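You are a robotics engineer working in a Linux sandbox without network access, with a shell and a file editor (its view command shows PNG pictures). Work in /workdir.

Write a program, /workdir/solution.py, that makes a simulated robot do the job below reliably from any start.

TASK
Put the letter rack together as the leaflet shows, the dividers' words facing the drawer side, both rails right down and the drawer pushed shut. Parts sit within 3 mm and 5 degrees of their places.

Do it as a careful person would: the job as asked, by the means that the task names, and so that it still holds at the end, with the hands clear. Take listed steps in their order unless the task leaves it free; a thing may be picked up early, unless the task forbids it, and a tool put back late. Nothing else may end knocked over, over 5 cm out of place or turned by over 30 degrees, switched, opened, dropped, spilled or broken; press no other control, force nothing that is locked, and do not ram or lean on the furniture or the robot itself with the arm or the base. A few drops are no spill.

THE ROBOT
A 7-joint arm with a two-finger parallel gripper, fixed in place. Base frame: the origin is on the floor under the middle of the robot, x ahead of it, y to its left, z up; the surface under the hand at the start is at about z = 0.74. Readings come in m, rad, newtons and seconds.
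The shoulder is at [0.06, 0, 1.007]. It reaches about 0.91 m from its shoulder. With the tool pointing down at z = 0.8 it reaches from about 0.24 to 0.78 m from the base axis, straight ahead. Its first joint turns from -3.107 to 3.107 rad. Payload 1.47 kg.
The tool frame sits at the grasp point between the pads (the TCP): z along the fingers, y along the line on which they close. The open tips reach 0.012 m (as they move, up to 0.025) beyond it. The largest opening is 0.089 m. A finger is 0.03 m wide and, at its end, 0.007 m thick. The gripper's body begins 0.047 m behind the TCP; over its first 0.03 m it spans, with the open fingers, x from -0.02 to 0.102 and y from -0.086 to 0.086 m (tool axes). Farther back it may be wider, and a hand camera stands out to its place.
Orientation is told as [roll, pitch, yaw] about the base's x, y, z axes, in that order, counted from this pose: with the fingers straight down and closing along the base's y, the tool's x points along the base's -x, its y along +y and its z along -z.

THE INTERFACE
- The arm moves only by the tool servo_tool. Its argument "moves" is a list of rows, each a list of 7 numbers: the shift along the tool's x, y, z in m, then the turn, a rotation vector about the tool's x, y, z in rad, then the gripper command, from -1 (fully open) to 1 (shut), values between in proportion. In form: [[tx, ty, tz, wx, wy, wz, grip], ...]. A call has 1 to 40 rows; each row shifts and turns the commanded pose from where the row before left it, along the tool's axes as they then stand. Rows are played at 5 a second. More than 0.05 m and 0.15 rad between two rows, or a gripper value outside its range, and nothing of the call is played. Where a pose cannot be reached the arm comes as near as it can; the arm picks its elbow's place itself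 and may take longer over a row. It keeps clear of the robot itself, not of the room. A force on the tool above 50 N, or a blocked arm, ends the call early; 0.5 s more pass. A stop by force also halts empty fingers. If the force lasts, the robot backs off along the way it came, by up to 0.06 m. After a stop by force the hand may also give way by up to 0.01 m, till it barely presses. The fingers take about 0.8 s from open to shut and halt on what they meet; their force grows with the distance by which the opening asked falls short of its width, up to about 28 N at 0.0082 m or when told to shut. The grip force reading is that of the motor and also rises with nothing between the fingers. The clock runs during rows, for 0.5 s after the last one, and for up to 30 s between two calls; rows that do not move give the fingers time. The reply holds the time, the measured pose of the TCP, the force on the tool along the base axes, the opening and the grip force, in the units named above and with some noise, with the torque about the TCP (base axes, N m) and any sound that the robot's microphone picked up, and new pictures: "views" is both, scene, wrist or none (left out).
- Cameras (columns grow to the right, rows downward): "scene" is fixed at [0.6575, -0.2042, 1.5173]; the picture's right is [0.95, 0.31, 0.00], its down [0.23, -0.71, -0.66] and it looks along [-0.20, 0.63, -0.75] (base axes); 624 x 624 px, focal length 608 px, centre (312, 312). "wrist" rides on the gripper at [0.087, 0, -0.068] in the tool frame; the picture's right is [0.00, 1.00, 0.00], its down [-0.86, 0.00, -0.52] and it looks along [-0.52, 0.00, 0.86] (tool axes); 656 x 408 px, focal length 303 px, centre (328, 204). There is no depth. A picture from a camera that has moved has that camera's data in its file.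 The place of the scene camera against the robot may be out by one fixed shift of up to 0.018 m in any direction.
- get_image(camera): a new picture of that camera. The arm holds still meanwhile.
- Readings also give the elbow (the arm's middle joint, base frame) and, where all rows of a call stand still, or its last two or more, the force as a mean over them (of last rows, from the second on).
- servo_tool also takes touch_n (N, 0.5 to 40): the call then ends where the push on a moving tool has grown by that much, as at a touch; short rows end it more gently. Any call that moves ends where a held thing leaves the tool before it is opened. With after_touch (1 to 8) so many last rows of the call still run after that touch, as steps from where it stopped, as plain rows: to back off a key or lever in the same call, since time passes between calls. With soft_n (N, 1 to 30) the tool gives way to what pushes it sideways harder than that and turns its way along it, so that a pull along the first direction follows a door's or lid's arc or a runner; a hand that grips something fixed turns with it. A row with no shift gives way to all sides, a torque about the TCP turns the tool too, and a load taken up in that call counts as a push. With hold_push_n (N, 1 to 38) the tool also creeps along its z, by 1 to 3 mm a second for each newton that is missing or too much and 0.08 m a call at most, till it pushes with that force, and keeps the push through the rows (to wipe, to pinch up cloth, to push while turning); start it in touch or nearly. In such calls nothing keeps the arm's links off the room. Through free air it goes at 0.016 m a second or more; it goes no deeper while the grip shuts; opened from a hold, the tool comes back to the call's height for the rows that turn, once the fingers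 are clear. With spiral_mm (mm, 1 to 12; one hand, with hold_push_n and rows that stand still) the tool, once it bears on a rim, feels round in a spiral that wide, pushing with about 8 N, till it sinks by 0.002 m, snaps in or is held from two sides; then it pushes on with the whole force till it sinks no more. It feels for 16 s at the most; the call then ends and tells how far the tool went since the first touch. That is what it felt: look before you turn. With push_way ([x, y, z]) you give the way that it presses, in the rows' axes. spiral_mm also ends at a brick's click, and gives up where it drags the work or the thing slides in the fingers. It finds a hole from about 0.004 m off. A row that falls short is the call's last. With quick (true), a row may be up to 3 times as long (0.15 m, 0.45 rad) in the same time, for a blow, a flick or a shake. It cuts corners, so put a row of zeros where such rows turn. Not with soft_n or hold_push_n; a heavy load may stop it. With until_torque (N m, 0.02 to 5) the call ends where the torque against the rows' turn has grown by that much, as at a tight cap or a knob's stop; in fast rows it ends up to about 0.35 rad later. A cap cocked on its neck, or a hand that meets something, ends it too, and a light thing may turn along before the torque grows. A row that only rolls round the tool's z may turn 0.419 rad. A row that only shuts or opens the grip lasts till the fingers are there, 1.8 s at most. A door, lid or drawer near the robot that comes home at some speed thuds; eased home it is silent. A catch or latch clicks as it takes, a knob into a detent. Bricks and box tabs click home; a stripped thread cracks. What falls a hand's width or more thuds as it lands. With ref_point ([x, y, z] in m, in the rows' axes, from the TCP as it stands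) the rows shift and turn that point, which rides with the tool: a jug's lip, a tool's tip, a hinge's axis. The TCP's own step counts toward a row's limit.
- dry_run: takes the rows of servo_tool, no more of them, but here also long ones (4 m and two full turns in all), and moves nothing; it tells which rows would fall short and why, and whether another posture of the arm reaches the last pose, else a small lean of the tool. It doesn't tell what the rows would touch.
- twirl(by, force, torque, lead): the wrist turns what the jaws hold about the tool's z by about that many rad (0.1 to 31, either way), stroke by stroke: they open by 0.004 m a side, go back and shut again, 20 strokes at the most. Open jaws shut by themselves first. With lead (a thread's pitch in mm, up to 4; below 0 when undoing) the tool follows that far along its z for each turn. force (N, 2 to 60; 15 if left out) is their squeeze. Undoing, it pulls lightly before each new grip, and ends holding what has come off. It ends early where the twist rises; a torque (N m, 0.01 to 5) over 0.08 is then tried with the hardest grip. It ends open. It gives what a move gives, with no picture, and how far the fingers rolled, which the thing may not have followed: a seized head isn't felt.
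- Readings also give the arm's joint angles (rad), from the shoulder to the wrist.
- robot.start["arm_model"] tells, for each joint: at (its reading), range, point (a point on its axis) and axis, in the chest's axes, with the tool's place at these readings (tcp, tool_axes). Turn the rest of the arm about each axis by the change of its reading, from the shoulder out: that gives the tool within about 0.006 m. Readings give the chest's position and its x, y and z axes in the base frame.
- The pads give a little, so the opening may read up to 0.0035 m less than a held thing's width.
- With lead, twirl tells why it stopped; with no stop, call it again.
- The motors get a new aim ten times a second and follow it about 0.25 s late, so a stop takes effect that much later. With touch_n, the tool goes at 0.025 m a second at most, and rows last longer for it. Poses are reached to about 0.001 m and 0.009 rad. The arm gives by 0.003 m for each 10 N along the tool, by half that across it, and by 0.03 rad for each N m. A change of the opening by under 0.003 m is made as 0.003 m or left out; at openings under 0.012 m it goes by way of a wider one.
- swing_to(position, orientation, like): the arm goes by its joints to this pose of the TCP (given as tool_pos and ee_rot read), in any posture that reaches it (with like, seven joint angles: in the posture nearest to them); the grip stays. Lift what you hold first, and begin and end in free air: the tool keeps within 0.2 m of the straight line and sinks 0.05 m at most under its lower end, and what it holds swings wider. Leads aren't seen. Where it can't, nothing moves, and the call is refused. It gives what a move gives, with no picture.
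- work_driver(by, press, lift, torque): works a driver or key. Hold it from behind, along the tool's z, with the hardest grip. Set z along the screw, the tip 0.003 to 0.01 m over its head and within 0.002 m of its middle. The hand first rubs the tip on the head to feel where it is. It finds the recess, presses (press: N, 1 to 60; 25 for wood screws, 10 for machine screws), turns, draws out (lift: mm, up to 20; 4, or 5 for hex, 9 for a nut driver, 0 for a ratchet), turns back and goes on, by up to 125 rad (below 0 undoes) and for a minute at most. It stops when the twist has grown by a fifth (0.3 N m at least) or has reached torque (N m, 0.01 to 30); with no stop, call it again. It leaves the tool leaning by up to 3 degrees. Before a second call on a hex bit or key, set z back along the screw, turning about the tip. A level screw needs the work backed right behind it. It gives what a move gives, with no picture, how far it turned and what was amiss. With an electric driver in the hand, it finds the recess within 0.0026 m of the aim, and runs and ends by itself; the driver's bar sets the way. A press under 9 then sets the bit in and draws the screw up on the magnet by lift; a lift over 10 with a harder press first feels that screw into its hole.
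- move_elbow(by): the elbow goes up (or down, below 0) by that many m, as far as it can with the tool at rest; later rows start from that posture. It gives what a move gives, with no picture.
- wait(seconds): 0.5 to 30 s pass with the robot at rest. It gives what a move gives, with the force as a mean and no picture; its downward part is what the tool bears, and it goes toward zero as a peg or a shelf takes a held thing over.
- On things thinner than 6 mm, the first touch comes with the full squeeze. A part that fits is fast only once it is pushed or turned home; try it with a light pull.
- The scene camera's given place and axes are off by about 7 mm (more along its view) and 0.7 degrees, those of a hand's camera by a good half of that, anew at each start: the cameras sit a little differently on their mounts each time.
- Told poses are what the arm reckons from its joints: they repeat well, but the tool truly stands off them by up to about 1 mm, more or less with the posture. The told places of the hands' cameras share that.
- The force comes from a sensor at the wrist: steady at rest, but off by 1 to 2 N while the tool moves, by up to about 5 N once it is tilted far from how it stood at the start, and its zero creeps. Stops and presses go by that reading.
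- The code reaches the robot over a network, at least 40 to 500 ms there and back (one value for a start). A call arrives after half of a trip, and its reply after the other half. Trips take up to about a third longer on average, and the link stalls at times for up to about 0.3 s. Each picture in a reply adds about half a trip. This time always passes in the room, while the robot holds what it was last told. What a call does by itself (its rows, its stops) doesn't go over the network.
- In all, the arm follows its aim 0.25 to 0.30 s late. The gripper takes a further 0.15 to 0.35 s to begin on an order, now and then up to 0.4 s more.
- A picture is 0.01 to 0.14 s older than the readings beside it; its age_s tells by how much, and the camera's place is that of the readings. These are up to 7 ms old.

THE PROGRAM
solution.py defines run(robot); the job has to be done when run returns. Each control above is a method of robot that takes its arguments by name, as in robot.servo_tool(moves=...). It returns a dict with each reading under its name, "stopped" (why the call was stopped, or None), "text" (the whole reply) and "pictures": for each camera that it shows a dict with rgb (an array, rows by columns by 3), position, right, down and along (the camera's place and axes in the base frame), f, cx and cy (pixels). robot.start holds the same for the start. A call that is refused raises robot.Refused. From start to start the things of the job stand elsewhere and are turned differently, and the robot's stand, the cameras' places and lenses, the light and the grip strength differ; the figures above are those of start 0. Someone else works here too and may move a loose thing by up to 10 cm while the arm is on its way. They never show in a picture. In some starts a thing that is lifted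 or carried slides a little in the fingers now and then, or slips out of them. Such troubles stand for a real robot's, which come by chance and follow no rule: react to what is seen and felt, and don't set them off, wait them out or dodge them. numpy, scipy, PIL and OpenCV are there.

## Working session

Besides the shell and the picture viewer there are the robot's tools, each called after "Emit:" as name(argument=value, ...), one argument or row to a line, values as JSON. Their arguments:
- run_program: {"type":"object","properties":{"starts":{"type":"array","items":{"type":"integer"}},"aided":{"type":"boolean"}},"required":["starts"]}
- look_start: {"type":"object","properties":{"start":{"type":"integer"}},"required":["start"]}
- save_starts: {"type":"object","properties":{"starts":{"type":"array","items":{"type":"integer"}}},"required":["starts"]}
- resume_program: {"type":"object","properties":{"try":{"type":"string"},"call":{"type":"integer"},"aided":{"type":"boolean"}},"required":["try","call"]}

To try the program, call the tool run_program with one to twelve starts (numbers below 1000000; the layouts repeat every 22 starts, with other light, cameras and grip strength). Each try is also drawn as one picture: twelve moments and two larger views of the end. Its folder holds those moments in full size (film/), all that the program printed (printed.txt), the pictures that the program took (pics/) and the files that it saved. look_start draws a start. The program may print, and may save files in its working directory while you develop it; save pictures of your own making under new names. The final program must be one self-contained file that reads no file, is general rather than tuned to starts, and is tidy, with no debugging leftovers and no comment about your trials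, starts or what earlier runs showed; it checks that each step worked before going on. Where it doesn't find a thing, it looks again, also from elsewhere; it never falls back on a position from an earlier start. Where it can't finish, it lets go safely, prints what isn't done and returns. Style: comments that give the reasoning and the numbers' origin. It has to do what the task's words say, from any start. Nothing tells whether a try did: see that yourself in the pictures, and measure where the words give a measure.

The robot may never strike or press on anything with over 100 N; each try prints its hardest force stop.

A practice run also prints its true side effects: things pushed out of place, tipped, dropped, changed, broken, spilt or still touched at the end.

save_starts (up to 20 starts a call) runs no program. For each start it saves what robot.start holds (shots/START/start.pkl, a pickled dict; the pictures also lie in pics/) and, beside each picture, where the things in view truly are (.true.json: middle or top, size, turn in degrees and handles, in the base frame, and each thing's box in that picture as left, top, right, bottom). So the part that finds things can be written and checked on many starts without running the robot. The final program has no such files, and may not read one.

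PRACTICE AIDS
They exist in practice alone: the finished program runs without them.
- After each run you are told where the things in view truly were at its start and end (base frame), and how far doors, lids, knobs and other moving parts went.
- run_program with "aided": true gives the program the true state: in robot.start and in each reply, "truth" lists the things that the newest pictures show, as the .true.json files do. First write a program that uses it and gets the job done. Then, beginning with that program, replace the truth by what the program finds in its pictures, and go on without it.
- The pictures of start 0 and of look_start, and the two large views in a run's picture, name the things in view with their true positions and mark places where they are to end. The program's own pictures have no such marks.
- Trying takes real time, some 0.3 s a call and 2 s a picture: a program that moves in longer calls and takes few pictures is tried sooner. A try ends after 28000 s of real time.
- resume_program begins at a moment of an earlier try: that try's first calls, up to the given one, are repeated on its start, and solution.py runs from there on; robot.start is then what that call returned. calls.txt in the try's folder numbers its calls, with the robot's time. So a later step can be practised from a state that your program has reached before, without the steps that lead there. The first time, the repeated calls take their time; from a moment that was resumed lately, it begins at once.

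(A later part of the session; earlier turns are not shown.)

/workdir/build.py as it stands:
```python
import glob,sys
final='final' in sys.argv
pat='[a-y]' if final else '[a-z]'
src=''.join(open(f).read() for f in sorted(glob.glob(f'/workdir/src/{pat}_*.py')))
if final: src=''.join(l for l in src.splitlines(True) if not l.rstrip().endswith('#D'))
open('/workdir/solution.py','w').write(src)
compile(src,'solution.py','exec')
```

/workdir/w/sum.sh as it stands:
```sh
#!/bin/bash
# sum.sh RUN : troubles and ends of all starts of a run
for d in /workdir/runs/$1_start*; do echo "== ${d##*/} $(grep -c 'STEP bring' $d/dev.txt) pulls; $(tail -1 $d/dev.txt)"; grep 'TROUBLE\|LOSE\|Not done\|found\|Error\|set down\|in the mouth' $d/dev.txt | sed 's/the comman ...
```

```bash
cd /workdir && cat src/g_setup.py src/h_handling.py
```

```text
# ----------------------------------------------------------------------------
# Step 1: the base must stand within easy reach, with room for the drawer.
# ----------------------------------------------------------------------------

UPRIGHT_REACH = 0.695                         # how far out a divider can be lifted upright
MOST_PULLS = 8                                # one or two do as a rule


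def floor_plan(xs, ys):
    """An oblong's corners and points along its sides, as places counted from the recess."""
    sides = oblong(xs, ys, 0)
    return flat(np.vstack([along(sides, 30)[0], np.array(sides)[:, 0] * MM]) - RECESS)


BASE_PLAN = floor_plan((-BASE_X, BASE_X), (-BASE_Y, BASE_Y))
# The floor space of the whole drawer in front of its opening, with a finger on each side.
DRAWER_PLAN = floor_plan((MOUTH_X - 48, MOUTH_X + 48), (-BASE_Y - 108, -BASE_Y))


def trail(facing, way):
    """Where the base's x points after its recess was drawn along a short way. It swings
    like a trailer; 0.1 m is the mean arm of the friction under it."""
    lever = facing * flat(RECESS)
    return facing * np.exp(1j * (lever.conj() * way).imag / (0.1 ** 2 + abs(lever) ** 2))


class Setup(Bench):
    def __init__(self, robot):
        super().__init__(robot)
        self.pulls = 0

    def tray_pull(self):
        """The shift of the dividers' tray that brings all of them within upright reach."""
        bearings = [self.arm.bearing(divider.at[:3, 3]) for divider in self.waiting]
        direction, distance = max(bearings, key=lambda bearing: bearing[1], default=(0, 0))
        return carry(turn(z=direction), [min(0, UPRIGHT_REACH - distance), 0, 0])

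    def room_for_base(self, tray_shift):
        """The free floor, if the dividers' tray is also to go that way."""
        bodies = [(t.at, t.shape) for t in self.standing([self.base, *self.seats])]
        return self.floor.room(bodies + [(shift(*tray_shift) @ self.trays[0].at, self.trays[0].shape)])

    def base_place(self):
        """The recess's place and the base's direction, as arrays of one."""
        return flat(carry(self.base.at, [RECESS])), np.exp([1j * heading(self.base.at)])

    def want_of_room(self, recess, facing, room, margin):
        """By how much (m) places for the base fall short of what the other steps need."""
        body, way = (recess[:, None] + facing[:, None] * plan for plan in (BASE_PLAN, DRAWER_PLAN))
        shoulder = flat(self.arm.shoulder)
        out = abs(way - shoulder)
        # Beyond 0.58 m the leaning hand is near the end of its reach, and the upright one
        # beyond 0.72 m; inside 0.22 m the arm is folded too tightly.
        wants = [abs(body.mean(1) - shoulder) - 0.58, out.max(1) - 0.72, 0.22 - out.min(1),
                 10 * MM - room(body).min(1), 10 * MM - room(way).min(1)]
        # The wrist cannot turn far enough to put the drawer in from the far side.
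        away = np.angle(1j * facing / (way.mean(1) - shoulder))
        wants.append(0.1 * (abs(away) - SPIN_LIMIT + 0.2))
        return sum((want + margin).clip(0) for want in wants)

    def cramped(self):
        # A place that was good enough to begin with is not given up for a small want.
        margin = -8 * MM * bool(self.seats)
        return self.want_of_room(*self.base_place(), self.room_for_base(self.tray_pull()), margin)[0] > 0

    def plan_pull(self):
        """The first of the fewest straight pulls that bring the base to a roomy place;
        none at all if it cannot be placed better."""
        now, then = self.room_for_base(np.zeros(3)), self.room_for_base(self.tray_pull())
        recess, facing = self.base_place()
        tight = min(now(recess + facing * BASE_PLAN).min(), 12 * MM) - 3 * MM
        first, gone = np.zeros(1, complex), np.zeros(1)
        best = self.want_of_room(recess, facing, then, 20 * MM)[0] - 5 * MM, 0
        ways = 10 * MM * np.exp(1j * np.arange(24) * 15 * DEG)
        for number in range(4):
            way = np.tile(ways, len(recess))
            recess, facing, first, gone = (each.repeat(len(ways)) for each in (recess, facing, first, gone))
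            # Pushed backward, a trailer swings out to either side.
            clear, ends = abs(np.angle(way / facing / flat(RECESS))) < 125 * DEG, []
            for count in range(1, 17):
                recess, facing, gone = recess + way, trail(facing, way), gone + abs(way)
                # The swing is known to about 3 degrees, so the gap has to grow on the way.
                gap = now(recess[:, None] + facing[:, None] * BASE_PLAN).min(1)
                clear &= gap > (tight + 0.08 * gone).clip(max=15 * MM)
                if count % 2 == 0:
                    ends.append([each[clear] for each in (recess, facing, first if number else count * way, gone)])
            recess, facing, first, gone = map(np.concatenate, zip(*ends))
            cost = self.want_of_room(recess, facing, then, 20 * MM) + 0.02 * gone + 5 * MM * number
            # Of ends that are much alike only the best goes on to a further pull.
            order = np.argsort(cost)
            kinds = np.round(recess[order] / 0.02) + 1000 * np.round(np.angle(facing[order]) / 0.15)
            order = order[np.sort(np.unique(kinds, return_index=True)[1])[:400]]
            recess, facing, first, gone = (each[order] for each in (recess, facing, first, gone))
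            if len(order) and cost[order[0]] < best[0]:
                best = cost[order[0]], first[0]
                print(f"  pull {number + 1}: {np.round(first[0] / MM)} cost {best[0] / MM:.0f} gone {gone[0] / MM:.0f}") #D
            if best[0] < 5 * MM * (number + 2):
                break
        return np.array([best[1].real, best[1].imag, 0])

    def bring_base(self):
        """Draw the base along by its recess, with the shut fingers as a pin in it."""
        arm, base = self.arm, self.base
        self.pulls += 1
        way = self.plan_pull()
        if not way.any():
            return
        # The tips, 30 by 13 mm, have 14 mm of play across and 8 mm along their width.
        play = 12 * MM * way / size(way)
        pin = self.pin_for(way + play)
        arm.open_to(0)
        self.travel(shift(z=25 * MM) @ pin)
        arm.rest()
        touched = not arm.feel(shift(z=-5 * MM) @ pin, force=4, pace=2 * MM)
        print("  pin", touched, (arm.tool[2, 3] - pin[2, 3]) / MM) #D
        if not touched or abs(arm.tool[2, 3] - pin[2, 3]) > RECESS_DEPTH / 2 * MM:
            self.lose(base)
            raise Trouble("the fingers did not find the base's recess")
        self.drag(shift(*way + play) @ pin)
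        gone = ((arm.tool - pin)[:3, 3] - play) * [1, 1, 0]
        for _ in range(10):
            facing = np.exp(1j * heading(base.at))
            swing = turn(z=np.angle(trail(facing, flat(gone) / 10) / facing))
            base.at = shift(*gone / 10) @ base.at @ shift(*RECESS) @ swing @ shift(*-RECESS)
        arm.move(shift(*-play / 3 + 5 * MM * UP) @ arm.aim, shift(z=35 * MM) @ arm.aim)
        guess = base.at #D
        view = self.look_at(carry(base.at, [0, 0, BASE_TOP * MM]), 0.3, arm.to_polar(arm.aim)[5])
        if not self.spot(base, [view], base.at[:3, 3], 0.15, 2):
            self.lose(base)
            raise Trouble("the base did not come along")
        print("  against the guess", between(guess, base.at) / UNITS) #D

    def pin_for(self, way):
        """The most upright pose with the shut tips on the recess's floor that can go that way."""
        arm = self.arm
        floor = carry(self.base.at, RECESS + (BASE_TOP - RECESS_DEPTH) * MM * UP)
        for lean in np.arange(0, 0.7, 0.05):
            for spin in sorted((np.pi / 2, -np.pi / 2), key=lambda a: abs(a - arm.to_polar(arm.aim)[5])):
                pin = arm.from_polar([*arm.bearing(floor), floor[2], 0, -lean, spin])
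                # Of leaning tips, the edge of one finger comes down first.
                pin = shift(z=6.5 * MM * np.sin(lean)) @ pin @ shift(z=-tip_length(0))
                starts = [shift(z=25 * MM) @ pin, pin]
                path = [shift(*share * way) @ pin for share in np.linspace(0, 1, 8)]
                if (all(arm.reaches(T) for T in starts + path)
                        and all(self.room(T, 0, [self.base]) > 5 * MM for T in starts)
                        and all(self.room(T, 0, [self.base, *self.seats]) > 8 * MM for T in path)):
                    return pin
        raise Trouble("the base is out of reach")

    def drag(self, goal):
        """Pull on to the goal. The recess is shallow, so the tips are kept pressed on its
        floor. The base slides at about 10 N; a brief jolt is no reason to end, a standstill is."""
        arm = self.arm
        while True:
            start = arm.tool
            there = arm.move(shift(*(goal - arm.aim)[:2, 3]) @ arm.aim, pace=4 * MM, hold_push_n=6, touch_n=25)
            print("    pulled", arm.stopped and arm.stopped[:20], arm.force, (arm.tool - start)[:3, 3] / MM) #D
            arm.aim = arm.tool
            if there or size((arm.tool - start)[:2, 3]) < 2 * MM or abs((arm.tool - goal)[2, 3]) > 5 * MM:
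                return


# ----------------------------------------------------------------------------
# What all parts have in common: taking one, setting it up, and easing it in.
# ----------------------------------------------------------------------------

ENOUGH_ROOM = 5 * MM                          # poses are known to about 1 mm
STEEPEST = 68 * DEG                           # leaning farther, the wrist comes down among the things
BY_EDGES = np.array([2 * MM, 2 * MM, 0.5 * MM, 1 * DEG, 0.5 * DEG, 5 * DEG])


class Handling(Setup):
    def __init__(self, robot):
        super().__init__(robot)
        self.width = 0.0                      # of the load, between the pads

    # -- choosing a hold ------------------------------------------------------

    def clearance(self, tools, opening, part):
        """The room that the bare hand has at some poses, or -1 if it cannot get there."""
        if not all(self.arm.reaches(T) for T in tools):
            return -1.0
        return min(self.room(T, opening, [part], ENOUGH_ROOM) for T in tools)

    def room_to_take(self, part, at, hold):
        # The last 3 mm down are felt for, so the fingers may come that near to a floor.
        pick, opening = shift(z=3 * MM) @ at @ hold.pose, hold.width + APPROACH
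        room = self.clearance([pick, pick @ shift(z=-32 * MM), shift(z=17 * MM) @ pick], opening, part)
        return part.shape.apart(hand_shape(round(opening / MM)), hold.pose, room)

    def room_to_leave(self, part, seat, hold):
        tool = self.base.at @ part.short @ seat @ hold.pose
        return self.clearance([tool, shift(z=50 * MM) @ tool], hold.width + RELEASE, part)

    def choose(self, part, at):
        """A grasp that suits both the part at a pose and one of its seats: the first with
        enough room, else the roomiest, else None."""
        best, most = None, 0.0
        for hold in part.grasps:
            room = self.room_to_take(part, at, hold)
            if room > most:
                room = min(room, max(self.room_to_leave(part, seat, hold) for seat in part.seats))
            if room > most:
                best, most = hold, room
            if most == ENOUGH_ROOM:
                break
        self.most = most #D
        return best

    def holds_toward(self, part, at, rest):
        """The holds that can turn a part from a pose to an attitude, the most upright first."""
        def lean(hold):
            return max(tilt(T @ hold.pose @ OUTWARD) for T in (at, rest))
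        return (hold for hold in sorted(part.holds, key=lean)
                if lean(hold) < STEEPEST and self.room_to_take(part, at, hold) > 3 * MM)

    def resting_place(self, part, hold, stage, rest):
        """A pose on the free table to which a part can be brought by a hold, and from
        which it can be taken on to the next stage; else None."""
        arm = self.arm
        if tilt(rest @ hold.pose @ OUTWARD) > STEEPEST:
            return None
        here = part.place(arm.tool)
        room = self.floor.room([(t.at, t.shape) for t in self.standing([part])])
        spots = self.floor.points[::5, ::5].reshape(-1, 3)
        # Best are 0.11 m of room all round, and 0.4 to 0.55 m from the shoulder, where
        # the hand can lean to any side.
        cost = (0.1 * size(spots - here[:3, 3]) - room(flat(spots)).clip(max=0.11)
                + 0.5 * (abs(abs(flat(spots - arm.shoulder)) - 0.475) - 0.075).clip(0))
        attitude = arm.to_polar(here @ hold.pose)[3:]
        for spot in spots[np.argsort(cost)[:10]]:
            places = [shift(*spot) @ turn(z=yaw * DEG) @ rest for yaw in range(0, 360, 20)]
            for at in sorted(places, key=lambda T: size(arm.to_polar(T @ hold.pose)[3:] - attitude / 2)):
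                if (room(flat(carry(at, part.shape.bounds.corners))).min() > 25 * MM
                        and self.room_to_take(part, at, hold) > 3 * MM
                        and self.goes_on(part, at, stage)):
                    return at
        return None

    def goes_on(self, part, at, stage):
        if stage == 0:
            return self.choose(part, at) is not None
        return any(any(self.holds_toward(part, at, rest)) for nearer, rest in part.rests if nearer < stage)

    # -- taking and leaving ---------------------------------------------------

    def inspect(self, part, hold):
        """Measure a part from two sides just before it is taken. Gives the first view."""
        arm, views = self.arm, []
        arm.open_to(hold.width + APPROACH)
        aside = min((shift(y=y, z=-0.11) for y in (-0.09, 0.09)),
                    key=lambda T: arm.bearing((part.at @ hold.pose @ T)[:3, 3])[1])
        for offset in (aside, shift(z=-0.07)):
            goal = self.within_reach(part.at @ hold.pose @ offset)
            while self.room(goal, arm.opening) < 12 * MM:
                goal = self.within_reach(shift(z=10 * MM) @ goal)
            self.travel(goal)
            views.append(self.look())
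            if self.measure(part, views, self.leeway(part), 0.68) < 0.55:
                self.lose(part)
                raise Trouble(f"the {part.name} is not where it was")
        return views[0]

    def take(self, part, hold):
        arm = self.arm
        goal = part.at @ hold.pose
        if not arm.feel(goal @ shift(z=-35 * MM), goal) and size((arm.tool - goal)[:3, 3]) > 3 * MM:
            self.lose(part)
            raise Trouble(f"the fingers met something at the {part.name}")
        arm.open_to(0)
        self.width, self.askew = hold.width, False
        print(f"  took {part.name}: opening {arm.opening / MM:.1f}", arm.force, between(goal, arm.tool) / UNITS) #D
        if not self.grips():
            self.lose(part)
            raise Trouble(f"the fingers missed the {part.name}")
        # The pads centre and square the part; the other ways it stays as it stood.
        astray = between(goal, arm.tool) * [1, 0, 1, 0, 1, 0]
        part.at, part.held = inverse(hold.pose @ step(astray)), True

    def grips(self):
        """Whether the opening suits the load; the pads give by up to 3.5 mm."""
        return -4 * MM < self.arm.opening - self.width < 2 * MM

    def lift(self, part):
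        self.waiting.pop(part, None)
        if not self.arm.nudge(18 * MM * UP, pace=4 * MM):
            raise Trouble(f"the {part.name} did not come up ({self.arm.stopped})")

    def let_go(self, part):
        self.arm.open_to(self.width + RELEASE)
        part.at, part.held = part.place(self.arm.tool), False

    def withdraw(self, distance=60 * MM):
        self.arm.move(self.within_reach(self.arm.aim @ shift(z=-distance)), pace=10 * MM)

    def set_up(self, part):
        """Take a part that has fallen, or stands where no grasp suits, by the hold that
        brings it nearest to standing upright on the free table."""
        for stage, rest in part.rests:
            for hold in islice(self.holds_toward(part, part.at, rest), 3):
                if self.resting_place(part, hold, stage, rest) is not None:
                    print(f"  set up: stage {stage} width {hold.width / MM:.0f}", hold.pose[:3, 3] / MM, self.arm.to_polar(part.at @ hold.pose)) #D
                    self.inspect(part, hold)
                    self.take(part, hold)
                    self.askew = True
                    return self.lift(part)
        self.lose(part)
        raise Trouble(f"the hand cannot get at the {part.name}")

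    def set_down(self, part):
        """Stand the load on the table, where it comes level and can be measured afresh."""
        arm, hold = self.arm, Hold(inverse(part.at), self.width)
        places = (self.resting_place(part, hold, stage, rest) for stage, rest in part.rests)
        at = next((place for place in places if place is not None), None)
        if at is None:
            raise Trouble(f"there is no room to set the {part.name} down")
        print("  set down at", at[:3, 3], tilt(at) / DEG, arm.to_polar(at @ hold.pose)) #D
        self.travel(shift(z=45 * MM) @ at @ hold.pose)
        if abs(hold.pose[2, 1]) > 0.9:
            # Held by its edges, a board may sag, and on its end it falls at 2.5 degrees.
            grip = shift(*carry(hold.pose, [0, 0, 20 * MM]))
            sags = [grip @ turn(z=angle * DEG) @ inverse(grip) for angle in sorted(range(-15, 16, 3), key=abs)]
            self.measure(part, [self.look()], BY_EDGES, 0.65, sags)
        goal = at @ inverse(part.at)
        arm.feel(shift(z=35 * MM) @ goal)
        arm.rest()
        touched = not arm.feel(shift(z=-15 * MM) @ goal, force=3, pace=2 * MM)
        print("  set down", between(at, part.place(arm.tool)) / UNITS, arm.force - arm.free_force) #D
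        if not (touched and self.grips()):
            raise Trouble(f"the {part.name} did not meet the table")
        self.let_go(part)
        part.at = shift(z=(at - part.at)[2, 3]) @ part.at
        self.withdraw()

    # -- putting in -----------------------------------------------------------

    def seat_for(self, part):
        """Of the held part's like seats, the roomiest, and of those the least turn away."""
        hold, spin = Hold(inverse(part.at), self.width), self.arm.to_polar(self.arm.aim)[5]
        return max(part.seats, key=lambda seat: (self.room_to_leave(part, seat, hold),
                                                 -abs(self.arm.to_polar(self.hand_for(part, seat))[5] - spin)))

    def hand_for(self, part, place):
        """The tool's pose that puts the held part at a pose in the base's frame."""
        return self.base.at @ place @ inverse(part.at)

    def off(self, part, place):
        """How far (mm, degrees) a part is from a pose in the base's frame."""
        target = self.base.at @ place
        return between(target, part.place(self.arm.tool) if part.held else part.like(target)) / UNITS

    def measure_base(self, views):
        self.base.at = levelled(self.base.at, self.table)
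        if self.measure(self.base, views, AGAIN, 0.55) < 0.42:
            self.lose(self.base)
            raise Trouble("the base is not where it was")

    def sight(self, part):
        """Measure the held part and the base in one picture, so that the errors of the
        camera and of the arm cancel between them."""
        view = self.look()
        leeway = HELD[[1, 0, 2, 4, 3, 5]] if part is self.drawer else HELD
        if not self.grips() or self.measure(part, [view], leeway, 0, ROUND_ABOUT[:1]) < 0.3:
            raise Trouble(f"the {part.name} has slid in the fingers")
        self.measure_base([view])

    def line_up(self, part, place, point, axes):
        """Bring the held part to a pose on the base, with a point of it (mm) exactly
        right along the base's axes that are named."""
        arm = self.arm
        self.travel(shift(z=35 * MM) @ self.hand_for(part, place))
        self.sight(part)
        if not arm.feel(shift(z=30 * MM) @ self.hand_for(part, place),
                        shift(z=4 * MM) @ self.hand_for(part, place), force=4):
            raise Trouble(f"the {part.name} was stopped on its way down")
        self.sight(part)
        if not arm.trim(self.hand_for(part, place), carry(self.base.at @ place, np.array(point) * MM),
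                        self.base.at[:3, axes].T):
            raise Trouble(f"the {part.name} was stopped near its place")

    def ease_in(self, part, way, distance, slides):
        """Advance the held part along way. Where it bears on a rim, keep a light push
        and slide it aside (mm, in the base's axes) until the push goes."""
        arm = self.arm
        goal = shift(*distance * way) @ arm.aim
        if arm.feel(goal, force=3, pace=1 * MM) and arm.push(way) < 1.5:
            return
        left = max(0.0, (goal[:3, 3] - arm.aim[:3, 3]) @ way)
        slides, slide, push = iter(slides), np.zeros(3), 0
        # From about 9 N on the base would be dragged along.
        while self.grips() and size(arm.force - arm.free_force) < 9:
            if push < 2:
                left = max(0.0, left - 1 * MM)
            else:
                slide = next(slides, None)
                if slide is None:
                    break
            aside = self.base.at[:3, :3] @ slide * MM
            if not arm.move(shift(*aside - left * way) @ goal, pace=0.5 * MM, rest=2):
                break
            push = arm.push(way)
            print(f"    left {left / MM:.1f} push {push:.1f} slide {slide}", arm.force - arm.free_force) #D
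            if left == 0 and push < 1.5:
                return
        raise Trouble(f"the {part.name} does not find its way in")

    def in_place(self, part):
        """Within the task's 3 mm and 5 degrees, with some kept back for the error of looking."""
        miss = self.off(part, part.seats[0])
        return size(miss[:3]) < 2.5 and size(miss[3:]) < 3.5

    def check(self, part, views):
        """Look whether a part that was let go is in its place."""
        self.seats.pop(part, None)
        part.at = self.base.at @ part.seats[0]
        self.measure_base(views)
        part.at = self.base.at @ part.seats[0]
        share = self.eyes.fit({part: SEATED / 4}, views)[0]
        print(f"  CHECK {part.name} {share:.2f}", self.off(part, part.seats[0])) #D
        if share < 0.4 or not self.in_place(part):
            self.lose(part)
            raise Trouble(f"the {part.name} is not in its place")
        self.seats[part] = part.seats[0]
```

```bash
cd /workdir && cat src/i_job.py src/z_dev.py
```

```text
# ----------------------------------------------------------------------------
# The leaflet's steps 2 to 8.
# ----------------------------------------------------------------------------

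MOST_STEPS = 150                              # the job takes about 25 if nothing goes wrong
MOST_MISHAPS = 8                              # with any one part


class Job(Handling):
    def __init__(self, robot):
        super().__init__(robot)
        self.tray_shift = np.zeros(3)         # how far the hand has slid the dividers' tray
        self.finished = False

    def fetch(self, part):
        """Take a part for putting it in; if no grasp suits as it stands, set it up first."""
        unread = part in self.dividers and part not in self.read
        if unread:
            self.face_robot(part)
        if part is self.cup:
            self.square_cup()
        hold = self.choose(part, part.at) if tilt(part.at) < TOPPLED else None
        if hold is None:
            return self.set_up(part)
        print(f"  room {self.most / MM:.1f}", self.arm.to_polar(part.at @ hold.pose)) #D
        view = self.inspect(part, hold)
        if unread and not self.read_words(part, view):
            return
        self.take(part, hold)
        self.lift(part)

    # -- dividers -------------------------------------------------------------

    def read_words(self, divider, view):
        """Find the face with the words, which run just under the top. If that is not the
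        -y face, turn the divider's pose round and tell that it was wrong."""
        side = np.sign(carry(inverse(divider.at), self.eyes.camera(view)[:3, 3])[1])
        top = divider.shape.skin[:, 2].max() / MM
        band = np.stack(np.meshgrid(np.arange(-28, 29), 3 * side, top - np.arange(8, 22)), -1)[0]
        points = carry(divider.at, band * MM)
        seen = self.eyes.in_sight(view, points.reshape(-1, 3), self.things)
        if seen.mean() < 0.5:
            raise Trouble(f"the face of the {divider.name} is hidden")
        # Letters change within 3 mm along the line; a shadow or a gleam hardly does.
        grey = np.log(sample(view.rgb, self.eyes.project(view, points)[0])[..., 1])
        ripple = np.abs(grey - ndimage.median_filter(grey, (9, 1))).ravel()[seen]
        print(f"  words {np.percentile(ripple, 90):.3f} seen {seen.mean():.2f} side {side}") #D
        as_thought = (np.percentile(ripple, 90) > 0.06) == (side < 0)
        if not as_thought:
            divider.at = divider.at @ turn(z=np.pi)
        self.read.add(divider)
        return as_thought

    def shift_tray(self, way):
        """Slide the dividers' tray by the nearest divider in it."""
        arm = self.arm
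        handle = min(self.waiting, key=lambda divider: arm.bearing(divider.at[:3, 3])[1])
        holds = [hold._replace(pose=shift(z=-6 * MM) @ hold.pose) for hold in handle.grasps]
        hold = max(holds, key=lambda each: (self.room_to_take(handle, handle.at, each),
                                            -abs(arm.to_polar(handle.at @ each.pose)[5])))
        self.inspect(handle, hold)
        self.take(handle, hold)
        start = arm.aim
        arm.nudge(way, pace=4 * MM)
        print("  tray shifted", way / MM, arm.stopped, arm.force, arm.reply["wrist_torque"], arm.opening) #D
        self.let_go(handle)
        gone = (arm.aim - start)[:3, 3] * [1, 1, 0]
        self.tray_shift += gone
        for thing in (self.trays[0], *self.waiting):
            if thing is not handle:
                thing.at = shift(*gone) @ thing.at
        self.withdraw()
        spin = arm.to_polar(arm.aim)[5]
        views = [self.look_at(carry(self.trays[0].at, 0.05 * UP), 0.32, each, 0.3) for each in (spin, 0)]
        for divider in self.waiting:
            if self.measure(divider, views, UPRIGHT, 0.68) < 0.55:
                self.lose(divider)

    def put_divider(self, divider):
        arm, slot = self.arm, divider.seats[0]

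        def corner_at(depth, short=5, slant=5 * DEG):
            """One corner of the tab goes in first, short of the slot's end."""
            return slot @ shift((40 - short) * MM, 0, (TAB - depth) * MM) @ turn(y=slant) @ shift(-40 * MM)

        self.line_up(divider, corner_at(-3), (40, 0, 0), [1])
        self.ease_in(divider, -UP, 7.5 * MM, [(0, y, 0) for y in (2, -2, 3.5, -3.5, 5, -5)])
        # With that corner against the slot's end, the other one is sure to clear its own.
        lengthwise = self.base.at[:3, 0]
        arm.feel(shift(*11 * MM * lengthwise) @ arm.aim, force=3, pace=1 * MM)
        print("  at the end", self.off(divider, corner_at(4.5, 0)), bool(arm.stopped), arm.force - arm.free_force) #D
        felt = shift(*1.5 * MM * lengthwise) @ arm.aim @ inverse(self.hand_for(divider, corner_at(4.5, 0)))
        path = [corner_at(4.5, 0), corner_at(5, 0, 0), slot @ shift(z=-3 * MM)]
        arm.feel(*[felt @ self.hand_for(divider, place) for place in path], force=13, pace=1.5 * MM)
        print("  in", self.off(divider, slot), bool(arm.stopped), arm.force - arm.free_force) #D
        if self.off(divider, slot)[2] > 2.5 or not self.grips():
            raise Trouble(f"the {divider.name} does not go down")
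        self.let_go(divider)
        self.withdraw()
        self.check(divider, [self.look()])

    # -- rails ----------------------------------------------------------------

    def put_rail(self, rail):
        arm, seat = self.arm, self.seat_for(rail)
        self.line_up(rail, shift(z=33 * MM) @ seat, (0, 0, 0), [0, 1])
        # At 28 mm over its seat it enters the dividers' notches, at 14 mm they enter its own.
        self.ease_in(rail, -UP, 10 * MM, [(x, 0, 0) for x in (2, -2, 3.5, -3.5, 5, -5)])
        self.ease_in(rail, -UP, 14 * MM, [(0, y, 0) for y in (2, -2, 4, -4, 6, -6)])
        print("  in", self.off(rail, rail.short @ seat), arm.stopped, arm.force - arm.free_force) #D
        self.let_go(rail)
        arm.nudge(25 * MM * UP, pace=8 * MM)
        # It mostly drops by itself; the shut fingers press it right down.
        arm.open_to(0)
        above = arm.aim
        arm.feel(shift(z=-24 * MM) @ above, force=12, pace=1.5 * MM)
        tips = carry(inverse(self.base.at) @ arm.tool, hand_shape(0).skin)[:, 2].min() / MM #D
        print("  pressed", tips - BASE_TOP - RAIL_TOP, bool(arm.stopped), arm.force - arm.free_force) #D
        arm.move(above, shift(z=50 * MM) @ above, pace=12 * MM)
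        self.check(rail, [self.look()])

    # -- drawer ---------------------------------------------------------------

    def drawer_in_mouth(self):
        x, y, z = self.off(self.drawer, DRAWER_SEAT)[:3]
        return abs(x) < 3 and -65 < y < 3 and abs(z) < 5

    def put_drawer(self, drawer):
        """Slide the drawer half way in; from there it has to be pushed."""
        arm = self.arm
        # Its back end starts 4 mm off the opening, in the middle of its 1 mm of play in height.
        self.line_up(drawer, DRAWER_SEAT @ shift(0, -84 * MM, 0.5 * MM), (0, DRAWER_BACK, 0), [0, 2])
        inward, lined = self.base.at[:3, 1], arm.aim
        try:
            self.ease_in(drawer, inward, 10 * MM,
                         [(0, 0, 1.5), (0, 0, -1.5), (2, 0, -1.5), (2, 0, 1.5), (-2, 0, 1.5), (-2, 0, -1.5)])
            print("  entered", self.off(drawer, DRAWER_SEAT), arm.force - arm.free_force) #D
            arm.nudge(30 * MM * inward, pace=2 * MM, soft_n=2, touch_n=8)
            arm.aim = arm.tool
            print("  in", self.off(drawer, DRAWER_SEAT), bool(arm.stopped), arm.force - arm.free_force) #D
            if self.off(drawer, DRAWER_SEAT)[1] < -58 or not self.grips():
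                raise Trouble("the drawer does not go in")
        except Trouble:
            # Lifted from here, it would pry up the base.
            arm.move(shift(*-4 * MM * inward) @ lined, pace=2 * MM)
            raise
        self.let_go(drawer)
        arm.nudge(45 * MM * UP, pace=10 * MM)

    def shut_drawer(self, drawer):
        """Push on the front plate with a fingertip on each side of the knob."""
        arm = self.arm
        inward, shut = self.base.at[:3, 1], self.base.at @ DRAWER_SEAT
        pushes = [grasp(0, DRAWER_FACE - 5 - 15, 13, 28, spin).pose for spin in (90, -90)]
        push = max(pushes, key=lambda T: (self.clearance([shut @ T], 28 * MM, drawer),
                                          -abs(arm.to_polar(shut @ T)[5] - arm.to_polar(arm.aim)[5])))
        arm.open_to(28 * MM)
        behind = shut @ shift(y=(self.off(drawer, DRAWER_SEAT)[1] - 8) * MM) @ push
        self.travel(shift(z=45 * MM) @ behind)
        if not arm.feel(behind):
            self.lose(drawer)
            raise Trouble("the fingers met something in front of the drawer")
        arm.feel(shift(*4 * MM * inward) @ shut @ push, force=4, pace=2 * MM)
        print("  shut", between(shut, arm.tool @ inverse(push)) / UNITS, bool(arm.stopped), arm.force - arm.free_force) #D
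        back = shift(*-8 * MM * inward) @ arm.aim
        arm.move(back, shift(z=70 * MM) @ back, pace=10 * MM)
        self.check(drawer, [self.look_at_front()])

    def look_at_front(self):
        front = carry(self.base.at, np.array([MOUTH_X / 2, -BASE_Y, BASE_TOP]) * MM)
        return self.look_from(front, 0.28, -self.base.at[:3, 1])

    def find_drawer(self, drawer):
        """Most of the drawer may be hidden in the base, so that is tried first."""
        if size(drawer.last - (self.base.at @ DRAWER_SEAT)[:3, 3]) < 0.08:
            views = [self.look_at_front()]
            self.measure_base(views)
            drawer.at = self.base.at @ DRAWER_SEAT
            outs = [shift(y=-out * MM) for out in range(0, 66, 5)]
            if self.measure(drawer, views, SEATED / [4, 1, 4, 2, 4, 4], 0.75, outs) > 0.55:
                return
            drawer.at = None
        self.find(drawer)

    # -- pen cup --------------------------------------------------------------

    def square_cup(self):
        """The cup is round, so its x is chosen: outward if it stands, upward if it lies."""
        at = self.cup.at
        toward = UP if size(at[:2, 2]) > TOPPLED else (at[:3, 3] - self.arm.shoulder) * [1, 1, 0]
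        self.cup.at = at @ turn(z=np.angle(flat(toward @ at[:3, :3])))

    def put_cup(self, cup):
        arm, seat = self.arm, self.seat_for(cup)
        self.line_up(cup, shift(z=(RECESS_DEPTH + 4) * MM) @ seat, (0, 0, 0), [0, 1])
        self.ease_in(cup, -UP, 8 * MM, [(4, 0, 0), (0, 4, 0), (-4, 0, 0), (0, -4, 0)])
        arm.feel(shift(z=-8 * MM) @ arm.aim, force=4, pace=1 * MM)
        print("  in", self.off(cup, seat), bool(arm.stopped), arm.force - arm.free_force) #D
        if not self.grips():
            raise Trouble("the pen cup has left the fingers")
        self.let_go(cup)
        self.withdraw(70 * MM)
        self.check(cup, [self.look()])

    # -- the whole job --------------------------------------------------------

    def check_all(self):
        """A last look from two sides, which also leaves the hand high above the rack."""
        self.arm.open_to(FULL_OPENING)
        views = [self.look_at_front(), self.look_from(carry(self.base.at, 0.07 * UP), 0.32, self.base.at[:3, 0])]
        for part in self.parts:
            self.check(part, views)
        self.finished = True

    def next_step(self):
        """The next thing to do, with its arguments. The parts go in in the leaflet's order."""
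        lost = [thing for thing in self.things if thing.at is None and thing not in self.seats]
        part = self.load or next((part for part in self.parts if part not in self.seats), None)
        if self.floor is None:
            return self.find_all,
        if self.bumped:
            return self.review,
        if lost:
            if lost[0] is self.trays[0]:
                return self.place_tray,
            return self.find_drawer if lost[0] is self.drawer else self.find, lost[0]
        if part is None:
            return self.check_all,
        if part.held:
            put = (self.put_divider if part in self.dividers else self.put_rail if part in self.rails
                   else self.put_drawer if part is self.drawer else self.put_cup)
            return self.set_down if self.askew else put, part
        if self.in_place(part):
            return self.seats.update, {part: part.seats[0]}
        if part is self.drawer and self.drawer_in_mouth():
            return self.shut_drawer, part
        if part in self.dividers and any(rail in self.seats for rail in self.rails):
            raise Trouble(f"the rails hold the {part.name} down")
        if self.pulls < MOST_PULLS and self.drawer not in self.seats and self.cramped():
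            return self.bring_base,
        if part in self.waiting:
            if self.arm.bearing(part.at[:3, 3])[1] > UPRIGHT_REACH + 2 * MM:
                way = self.tray_pull()
                # The first 6 mm only take up the play of the divider in its groove.
                return self.shift_tray, way * (1 + 6 * MM / size(way))
            # The tray has to end within 5 cm of where it stood.
            if size(self.tray_shift) > 35 * MM and self.dividers[1] in self.seats:
                return self.shift_tray, -self.tray_shift
        return self.fetch, part

    def back_off(self):
        """After a mishap: note what has left the hand, and draw back."""
        arm = self.arm
        arm.move(rest=3)
        self.askew = True
        if self.load and self.grips():
            arm.move(self.within_reach(shift(z=40 * MM) @ arm.aim), pace=5 * MM)
            return
        if self.load:
            self.lose(self.load)
        if arm.opening > 2 * MM:
            arm.open_to(min(arm.opening + RELEASE, FULL_OPENING))
        if self.lowest(arm.aim) < RACK_TOP:
            self.withdraw(40 * MM)

    def work(self):
        mishaps = Counter()
        for _ in range(MOST_STEPS):
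            try:
                action, *arguments = self.next_step()
                self.announce(action, arguments) #D
                action(*arguments)
            except (Trouble, self.arm.robot.Refused) as trouble:
                print("Mishap:", trouble)
                # A search that fails has already looked everywhere.
                mishaps[len(self.seats)] += 3 if "to be seen" in str(trouble) else 1
                self.back_off()
            if self.finished or mishaps[len(self.seats)] >= MOST_MISHAPS:
                return

    def give_up(self):
        """Put down what is held, take the hand clear, and tell what is missing."""
        part = self.load
        if part:
            try:
                self.set_down(part)
            except Trouble:
                self.arm.feel(shift(z=-self.lowest(self.arm.aim)) @ self.arm.aim, force=3)
                self.let_go(part)
                self.withdraw()
        self.rise()
        missing = [part.name for part in self.parts if part not in self.seats]
        print("Not done:", "not seen in place: " + ", ".join(missing) if missing else "the last check")


def run(robot):
    job = Job(robot)
    job.work()
    if not job.finished:
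        job.give_up()


import pickle, sys, time, traceback, builtins, glob, os
_log=open('dev.txt','w'); _calls=[]; _print=builtins.print
np.set_printoptions(linewidth=200,suppress=True,precision=3)
def print(*a):
    _print('%3d'%len(_calls),*a,file=_log,flush=True)
class _Robot:
    def __init__(s,r): s.r=r; s.start=r.start; s.Refused=r.Refused
    def __getattr__(s,n):
        def f(**k):
            r=getattr(s.r,n)(**k); _calls.append((n,k,r)); return r
        return f
_run=run; _jobs=[]; _init=Job.__init__; _fits=[]
def _i(s,r):
    if r.start['t']>0:
        st=pickle.load(open('/workdir/shots/0/start.pkl','rb'))
        r.start={**st,**r.start,'pictures':st['pictures']}
    _init(s,r); _jobs.append(s)
Job.__init__=_i
_look=Job.look
def _l(s):
    v=_look(s); v.call=len(_calls); return v
_lose=Job.lose
def _lo(s,t):
    print('  LOSE',t.name,'held' if t.held else '', None if t.at is None else (t.place(s.arm.tool)[:3,3]-[0,0,s.table])/MM); _lose(s,t)
Job.lose=_lo
Job.look=_l
_fit=Eyes.fit
def _f(s,loose,views,*a,**k):
    before={t.name:(None if t.at is None else t.at.copy(),t.held) for t in s.things}
    q=_fit(s,loose,views,*a,**k)
    _fits.append(dict(call=len(_calls),views=[v.call for v in views],loose={t.name:l for t,l in loose.items()},before=before,after={t.name:(None if t.at is None else t.at.copy(),t.held) for t in s.things},seats={t.name:v for t,v in s.things[0].riders.items()},mount=s.mount.copy(),q=q,args=(a,k)))
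    return q
Eyes.fit=_f
def run(robot):
    t0=time.time()
    try: _run(_Robot(robot))
    except Exception: print(traceback.format_exc()); _print('CRASH')
    j=_jobs[0]
    print('real %.0f cpu %.0f sim %.0f'%(time.time()-t0,time.process_time(),j.arm.reply['t']),'FINISHED' if j.finished else 'unfinished')
    pickle.dump(dict(start=robot.start,calls=_calls,fits=_fits,wood=j.wood,lens=j.eyes.lens,things={t.name:(t.at,t.held) for t in j.things}),open('log.pkl','wb'))
exec(open('/workdir/w/state.py').read())
def _do(s,action,a):
    r=s.arm.reply
    pickle.dump(dump_state(s),open('check_%.1f_%d.pkl'%(r['t'],round(r['tool_pos'][0]*1e4)),'wb'))
    print('STEP',action.__name__,*[getattr(x,'name',x) for x in a if not isinstance(x,dict)],'t',r['t'])
Job.announce=_do
_w=Job.work
def _work(s):
    r=s.arm.robot.start
    if r['t']>0:
        hits=glob.glob('/workdir/runs/*/check_%.1f_%d.pkl'%(r['t'],round(r['tool_pos'][0]*1e4)))
        if not hits:
            run_,call_=open('/workdir/w/resume.txt').read().split()
            t_=[l.split()[-1] for l in open(f'/workdir/runs/{run_}/dev.txt') if 'STEP' in l and l.split()[0]==call_][-1]
            hits=glob.glob(f'/workdir/runs/{run_}/check_{float(t_):.1f}_*.pkl')
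        c=pickle.load(open(sorted(hits)[0],'rb'))
        print('resumed',sorted(hits)[0],r['t'],between(c['arm']['aim'],s.arm.tool)/UNITS)
        load_state(s,c)
    _w(s)
Job.work=_work
if os.path.exists('/workdir/w/drill.py'): exec(open('/workdir/w/drill.py').read())
```

```bash
cd /workdir && sed -i "s/TROUBLE/Mishap/" w/sum.sh && cat w/state.py w/ck.py w/ctx.py && python build.py && ls w/drill.py
```

```text
_KEYS='wood table ahead middle tray_shift bumped pulls width askew'.split()
def dump_state(s):
    return dict(job={k:getattr(s,k) for k in _KEYS},arm={k:getattr(s.arm,k) for k in('aim','grip','free_force','shoulder')},eyes={k:getattr(s.eyes,k) for k in('mount','lens')},floor=s.floor and (s.floor.points[0,0],np.packbits(s.floor.top),s.floor.top.shape),at={t.name:(t.at,t.held,t.last) for t in s.things},seats={t.name:v for t,v in s.seats.items()},waiting={t.name:v for t,v in s.waiting.items()},read=[t.name for t in s.read])
def load_state(s,c):
    s.__dict__.update(c['job']); s.arm.__dict__.update(c['arm']); s.eyes.__dict__.update(c['eyes'])
    N={t.name:t for t in s.things}
    for t in s.things: t.at,t.held,t.last=c['at'][t.name]
    s.seats.update({N[k]:v for k,v in c['seats'].items()})
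    if 'ov' in c:
        ov=[View(dict(rgb=a,f=f,cx=m[0]+.5,cy=m[1]+.5),T,0.089).balance(s.wood) for a,f,m,T in c['ov']]
        s.middle[2]=s.table
        if ov: s.floor=Floor(s.eyes,ov,s.middle)
        return
    s.waiting={N[k]:v for k,v in c['waiting'].items()}; s.read={N[k] for k in c['read']}
    if c['floor']:
        o,bits,sh=c['floor']; f=s.floor=Floor.__new__(Floor); f.eyes=s.eyes; line=np.arange(sh[0])*PITCH
        f.points=np.stack(np.meshgrid(line,line,[0.0],indexing="ij"),-1)[:,:,0]+o; f.top=np.unpackbits(bits)[:sh[0]*sh[1]].reshape(sh)>0
from ctx import *
import os
exec(open('/workdir/w/state.py').read())
def checkpoint(run,call):
    t_=[l.split()[-1] for l in open(f'/workdir/runs/{run}/dev.txt') if 'STEP' in l and l.split()[0]==str(call)][-1]
    c=pickle.load(open(sorted(glob.glob(f'/workdir/runs/{run}/check_{float(t_):.1f}_*.pkl'))[0],'rb'))
    L,s,view,state=load(run.split('start')[1],run[:3])
    s.arm.read(L['calls'][call-1][2] if call else L['start']); load_state(s,c)
    return L,s,view,state
def tell(J):
    for t in J.things:
        if t.at is not None:
            T=t.place(J.arm.tool); print('%15s'%t.name,((T[:3,3]-[0,0,J.table])*1e3).round(),'yaw',round(heading(T)/DEG),'tilt',round(tilt(T)/DEG),'polar',np.round(J.arm.bearing(T[:3,3]),3),'held'*t.held)
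def plan(J,extra=(),scale=2):
    im=np.dstack([J.floor.top*120]*3).astype(np.uint8); im=cv2.resize(im,None,fx=scale,fy=scale,interpolation=0)
    def px(p): return np.int32(((p-J.floor.points[0,0])[...,1::-1]/PITCH+.5)*scale)
    for T,sh,col in [(t.at,t.shape,(255,255,255)) for t in J.standing()]+list(extra):
        cv2.polylines(im,[cv2.convexHull(px(carry(T,sh.bounds.corners)))],True,col)
    for r in (.22,.58,.72): cv2.circle(im,tuple(px(J.arm.shoulder)),int(r/PITCH*scale),(0,0,200))
    return np.ascontiguousarray(im[::-1,::-1])
from lib import *
np.set_printoptions(linewidth=200,suppress=True,precision=3)
def load(start,run=None):
    d=sorted(glob.glob(f'/workdir/runs/{run or "*"}_start{start}'))[-1]
    L=pickle.load(open(d+'/log.pkl','rb'))
    class R: start=L['start']
    if 'arm_model' not in R.start or 'scene' not in (R.start.get('pictures') or {}):
        st=pickle.load(open('/workdir/shots/0/start.pkl','rb')); R.start={**st,**R.start,'pictures':st['pictures']}
    J=Job(R); J.wood=L['wood']; J.eyes.lens=L.get('lens',J.eyes.lens)
    def view(c):
        r=L['calls'][c-1][2]; v=View(r['pictures']['wrist'],toolpose(r),r['opening']).balance(L['wood']); v.call=c; return v
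    def state(c,k=0,when='before'):
        f=[f for f in L['fits'] if f['call']==c][k]
        J.eyes.mount=f['mount'].copy()
        J.seats.clear()
        for t in J.things: t.at,t.held=f[when][t.name]
        J.seats.update({t:f['seats'][t.name] for t in J.things if t.name in f.get('seats',{})})
        J.table=J.base.at[2,3] if J.base.at is not None else TABLE
        return f
    return L,J,view,state
def save(*ims):
    H=max(i.shape[0] for i in ims); W=max(i.shape[1] for i in ims)
    ims=[np.pad(i,((0,H-i.shape[0]),(0,W-i.shape[1]),(0,0))) for i in ims]
    n=max(1,1400//W)
    while len(ims)%n and len(ims)>n: ims.append(ims[0]*0)
    cv2.imwrite('/workdir/w/o.png',np.vstack([np.hstack(ims[k:k+n]) for k in range(0,len(ims),n)])[...,::-1])
```

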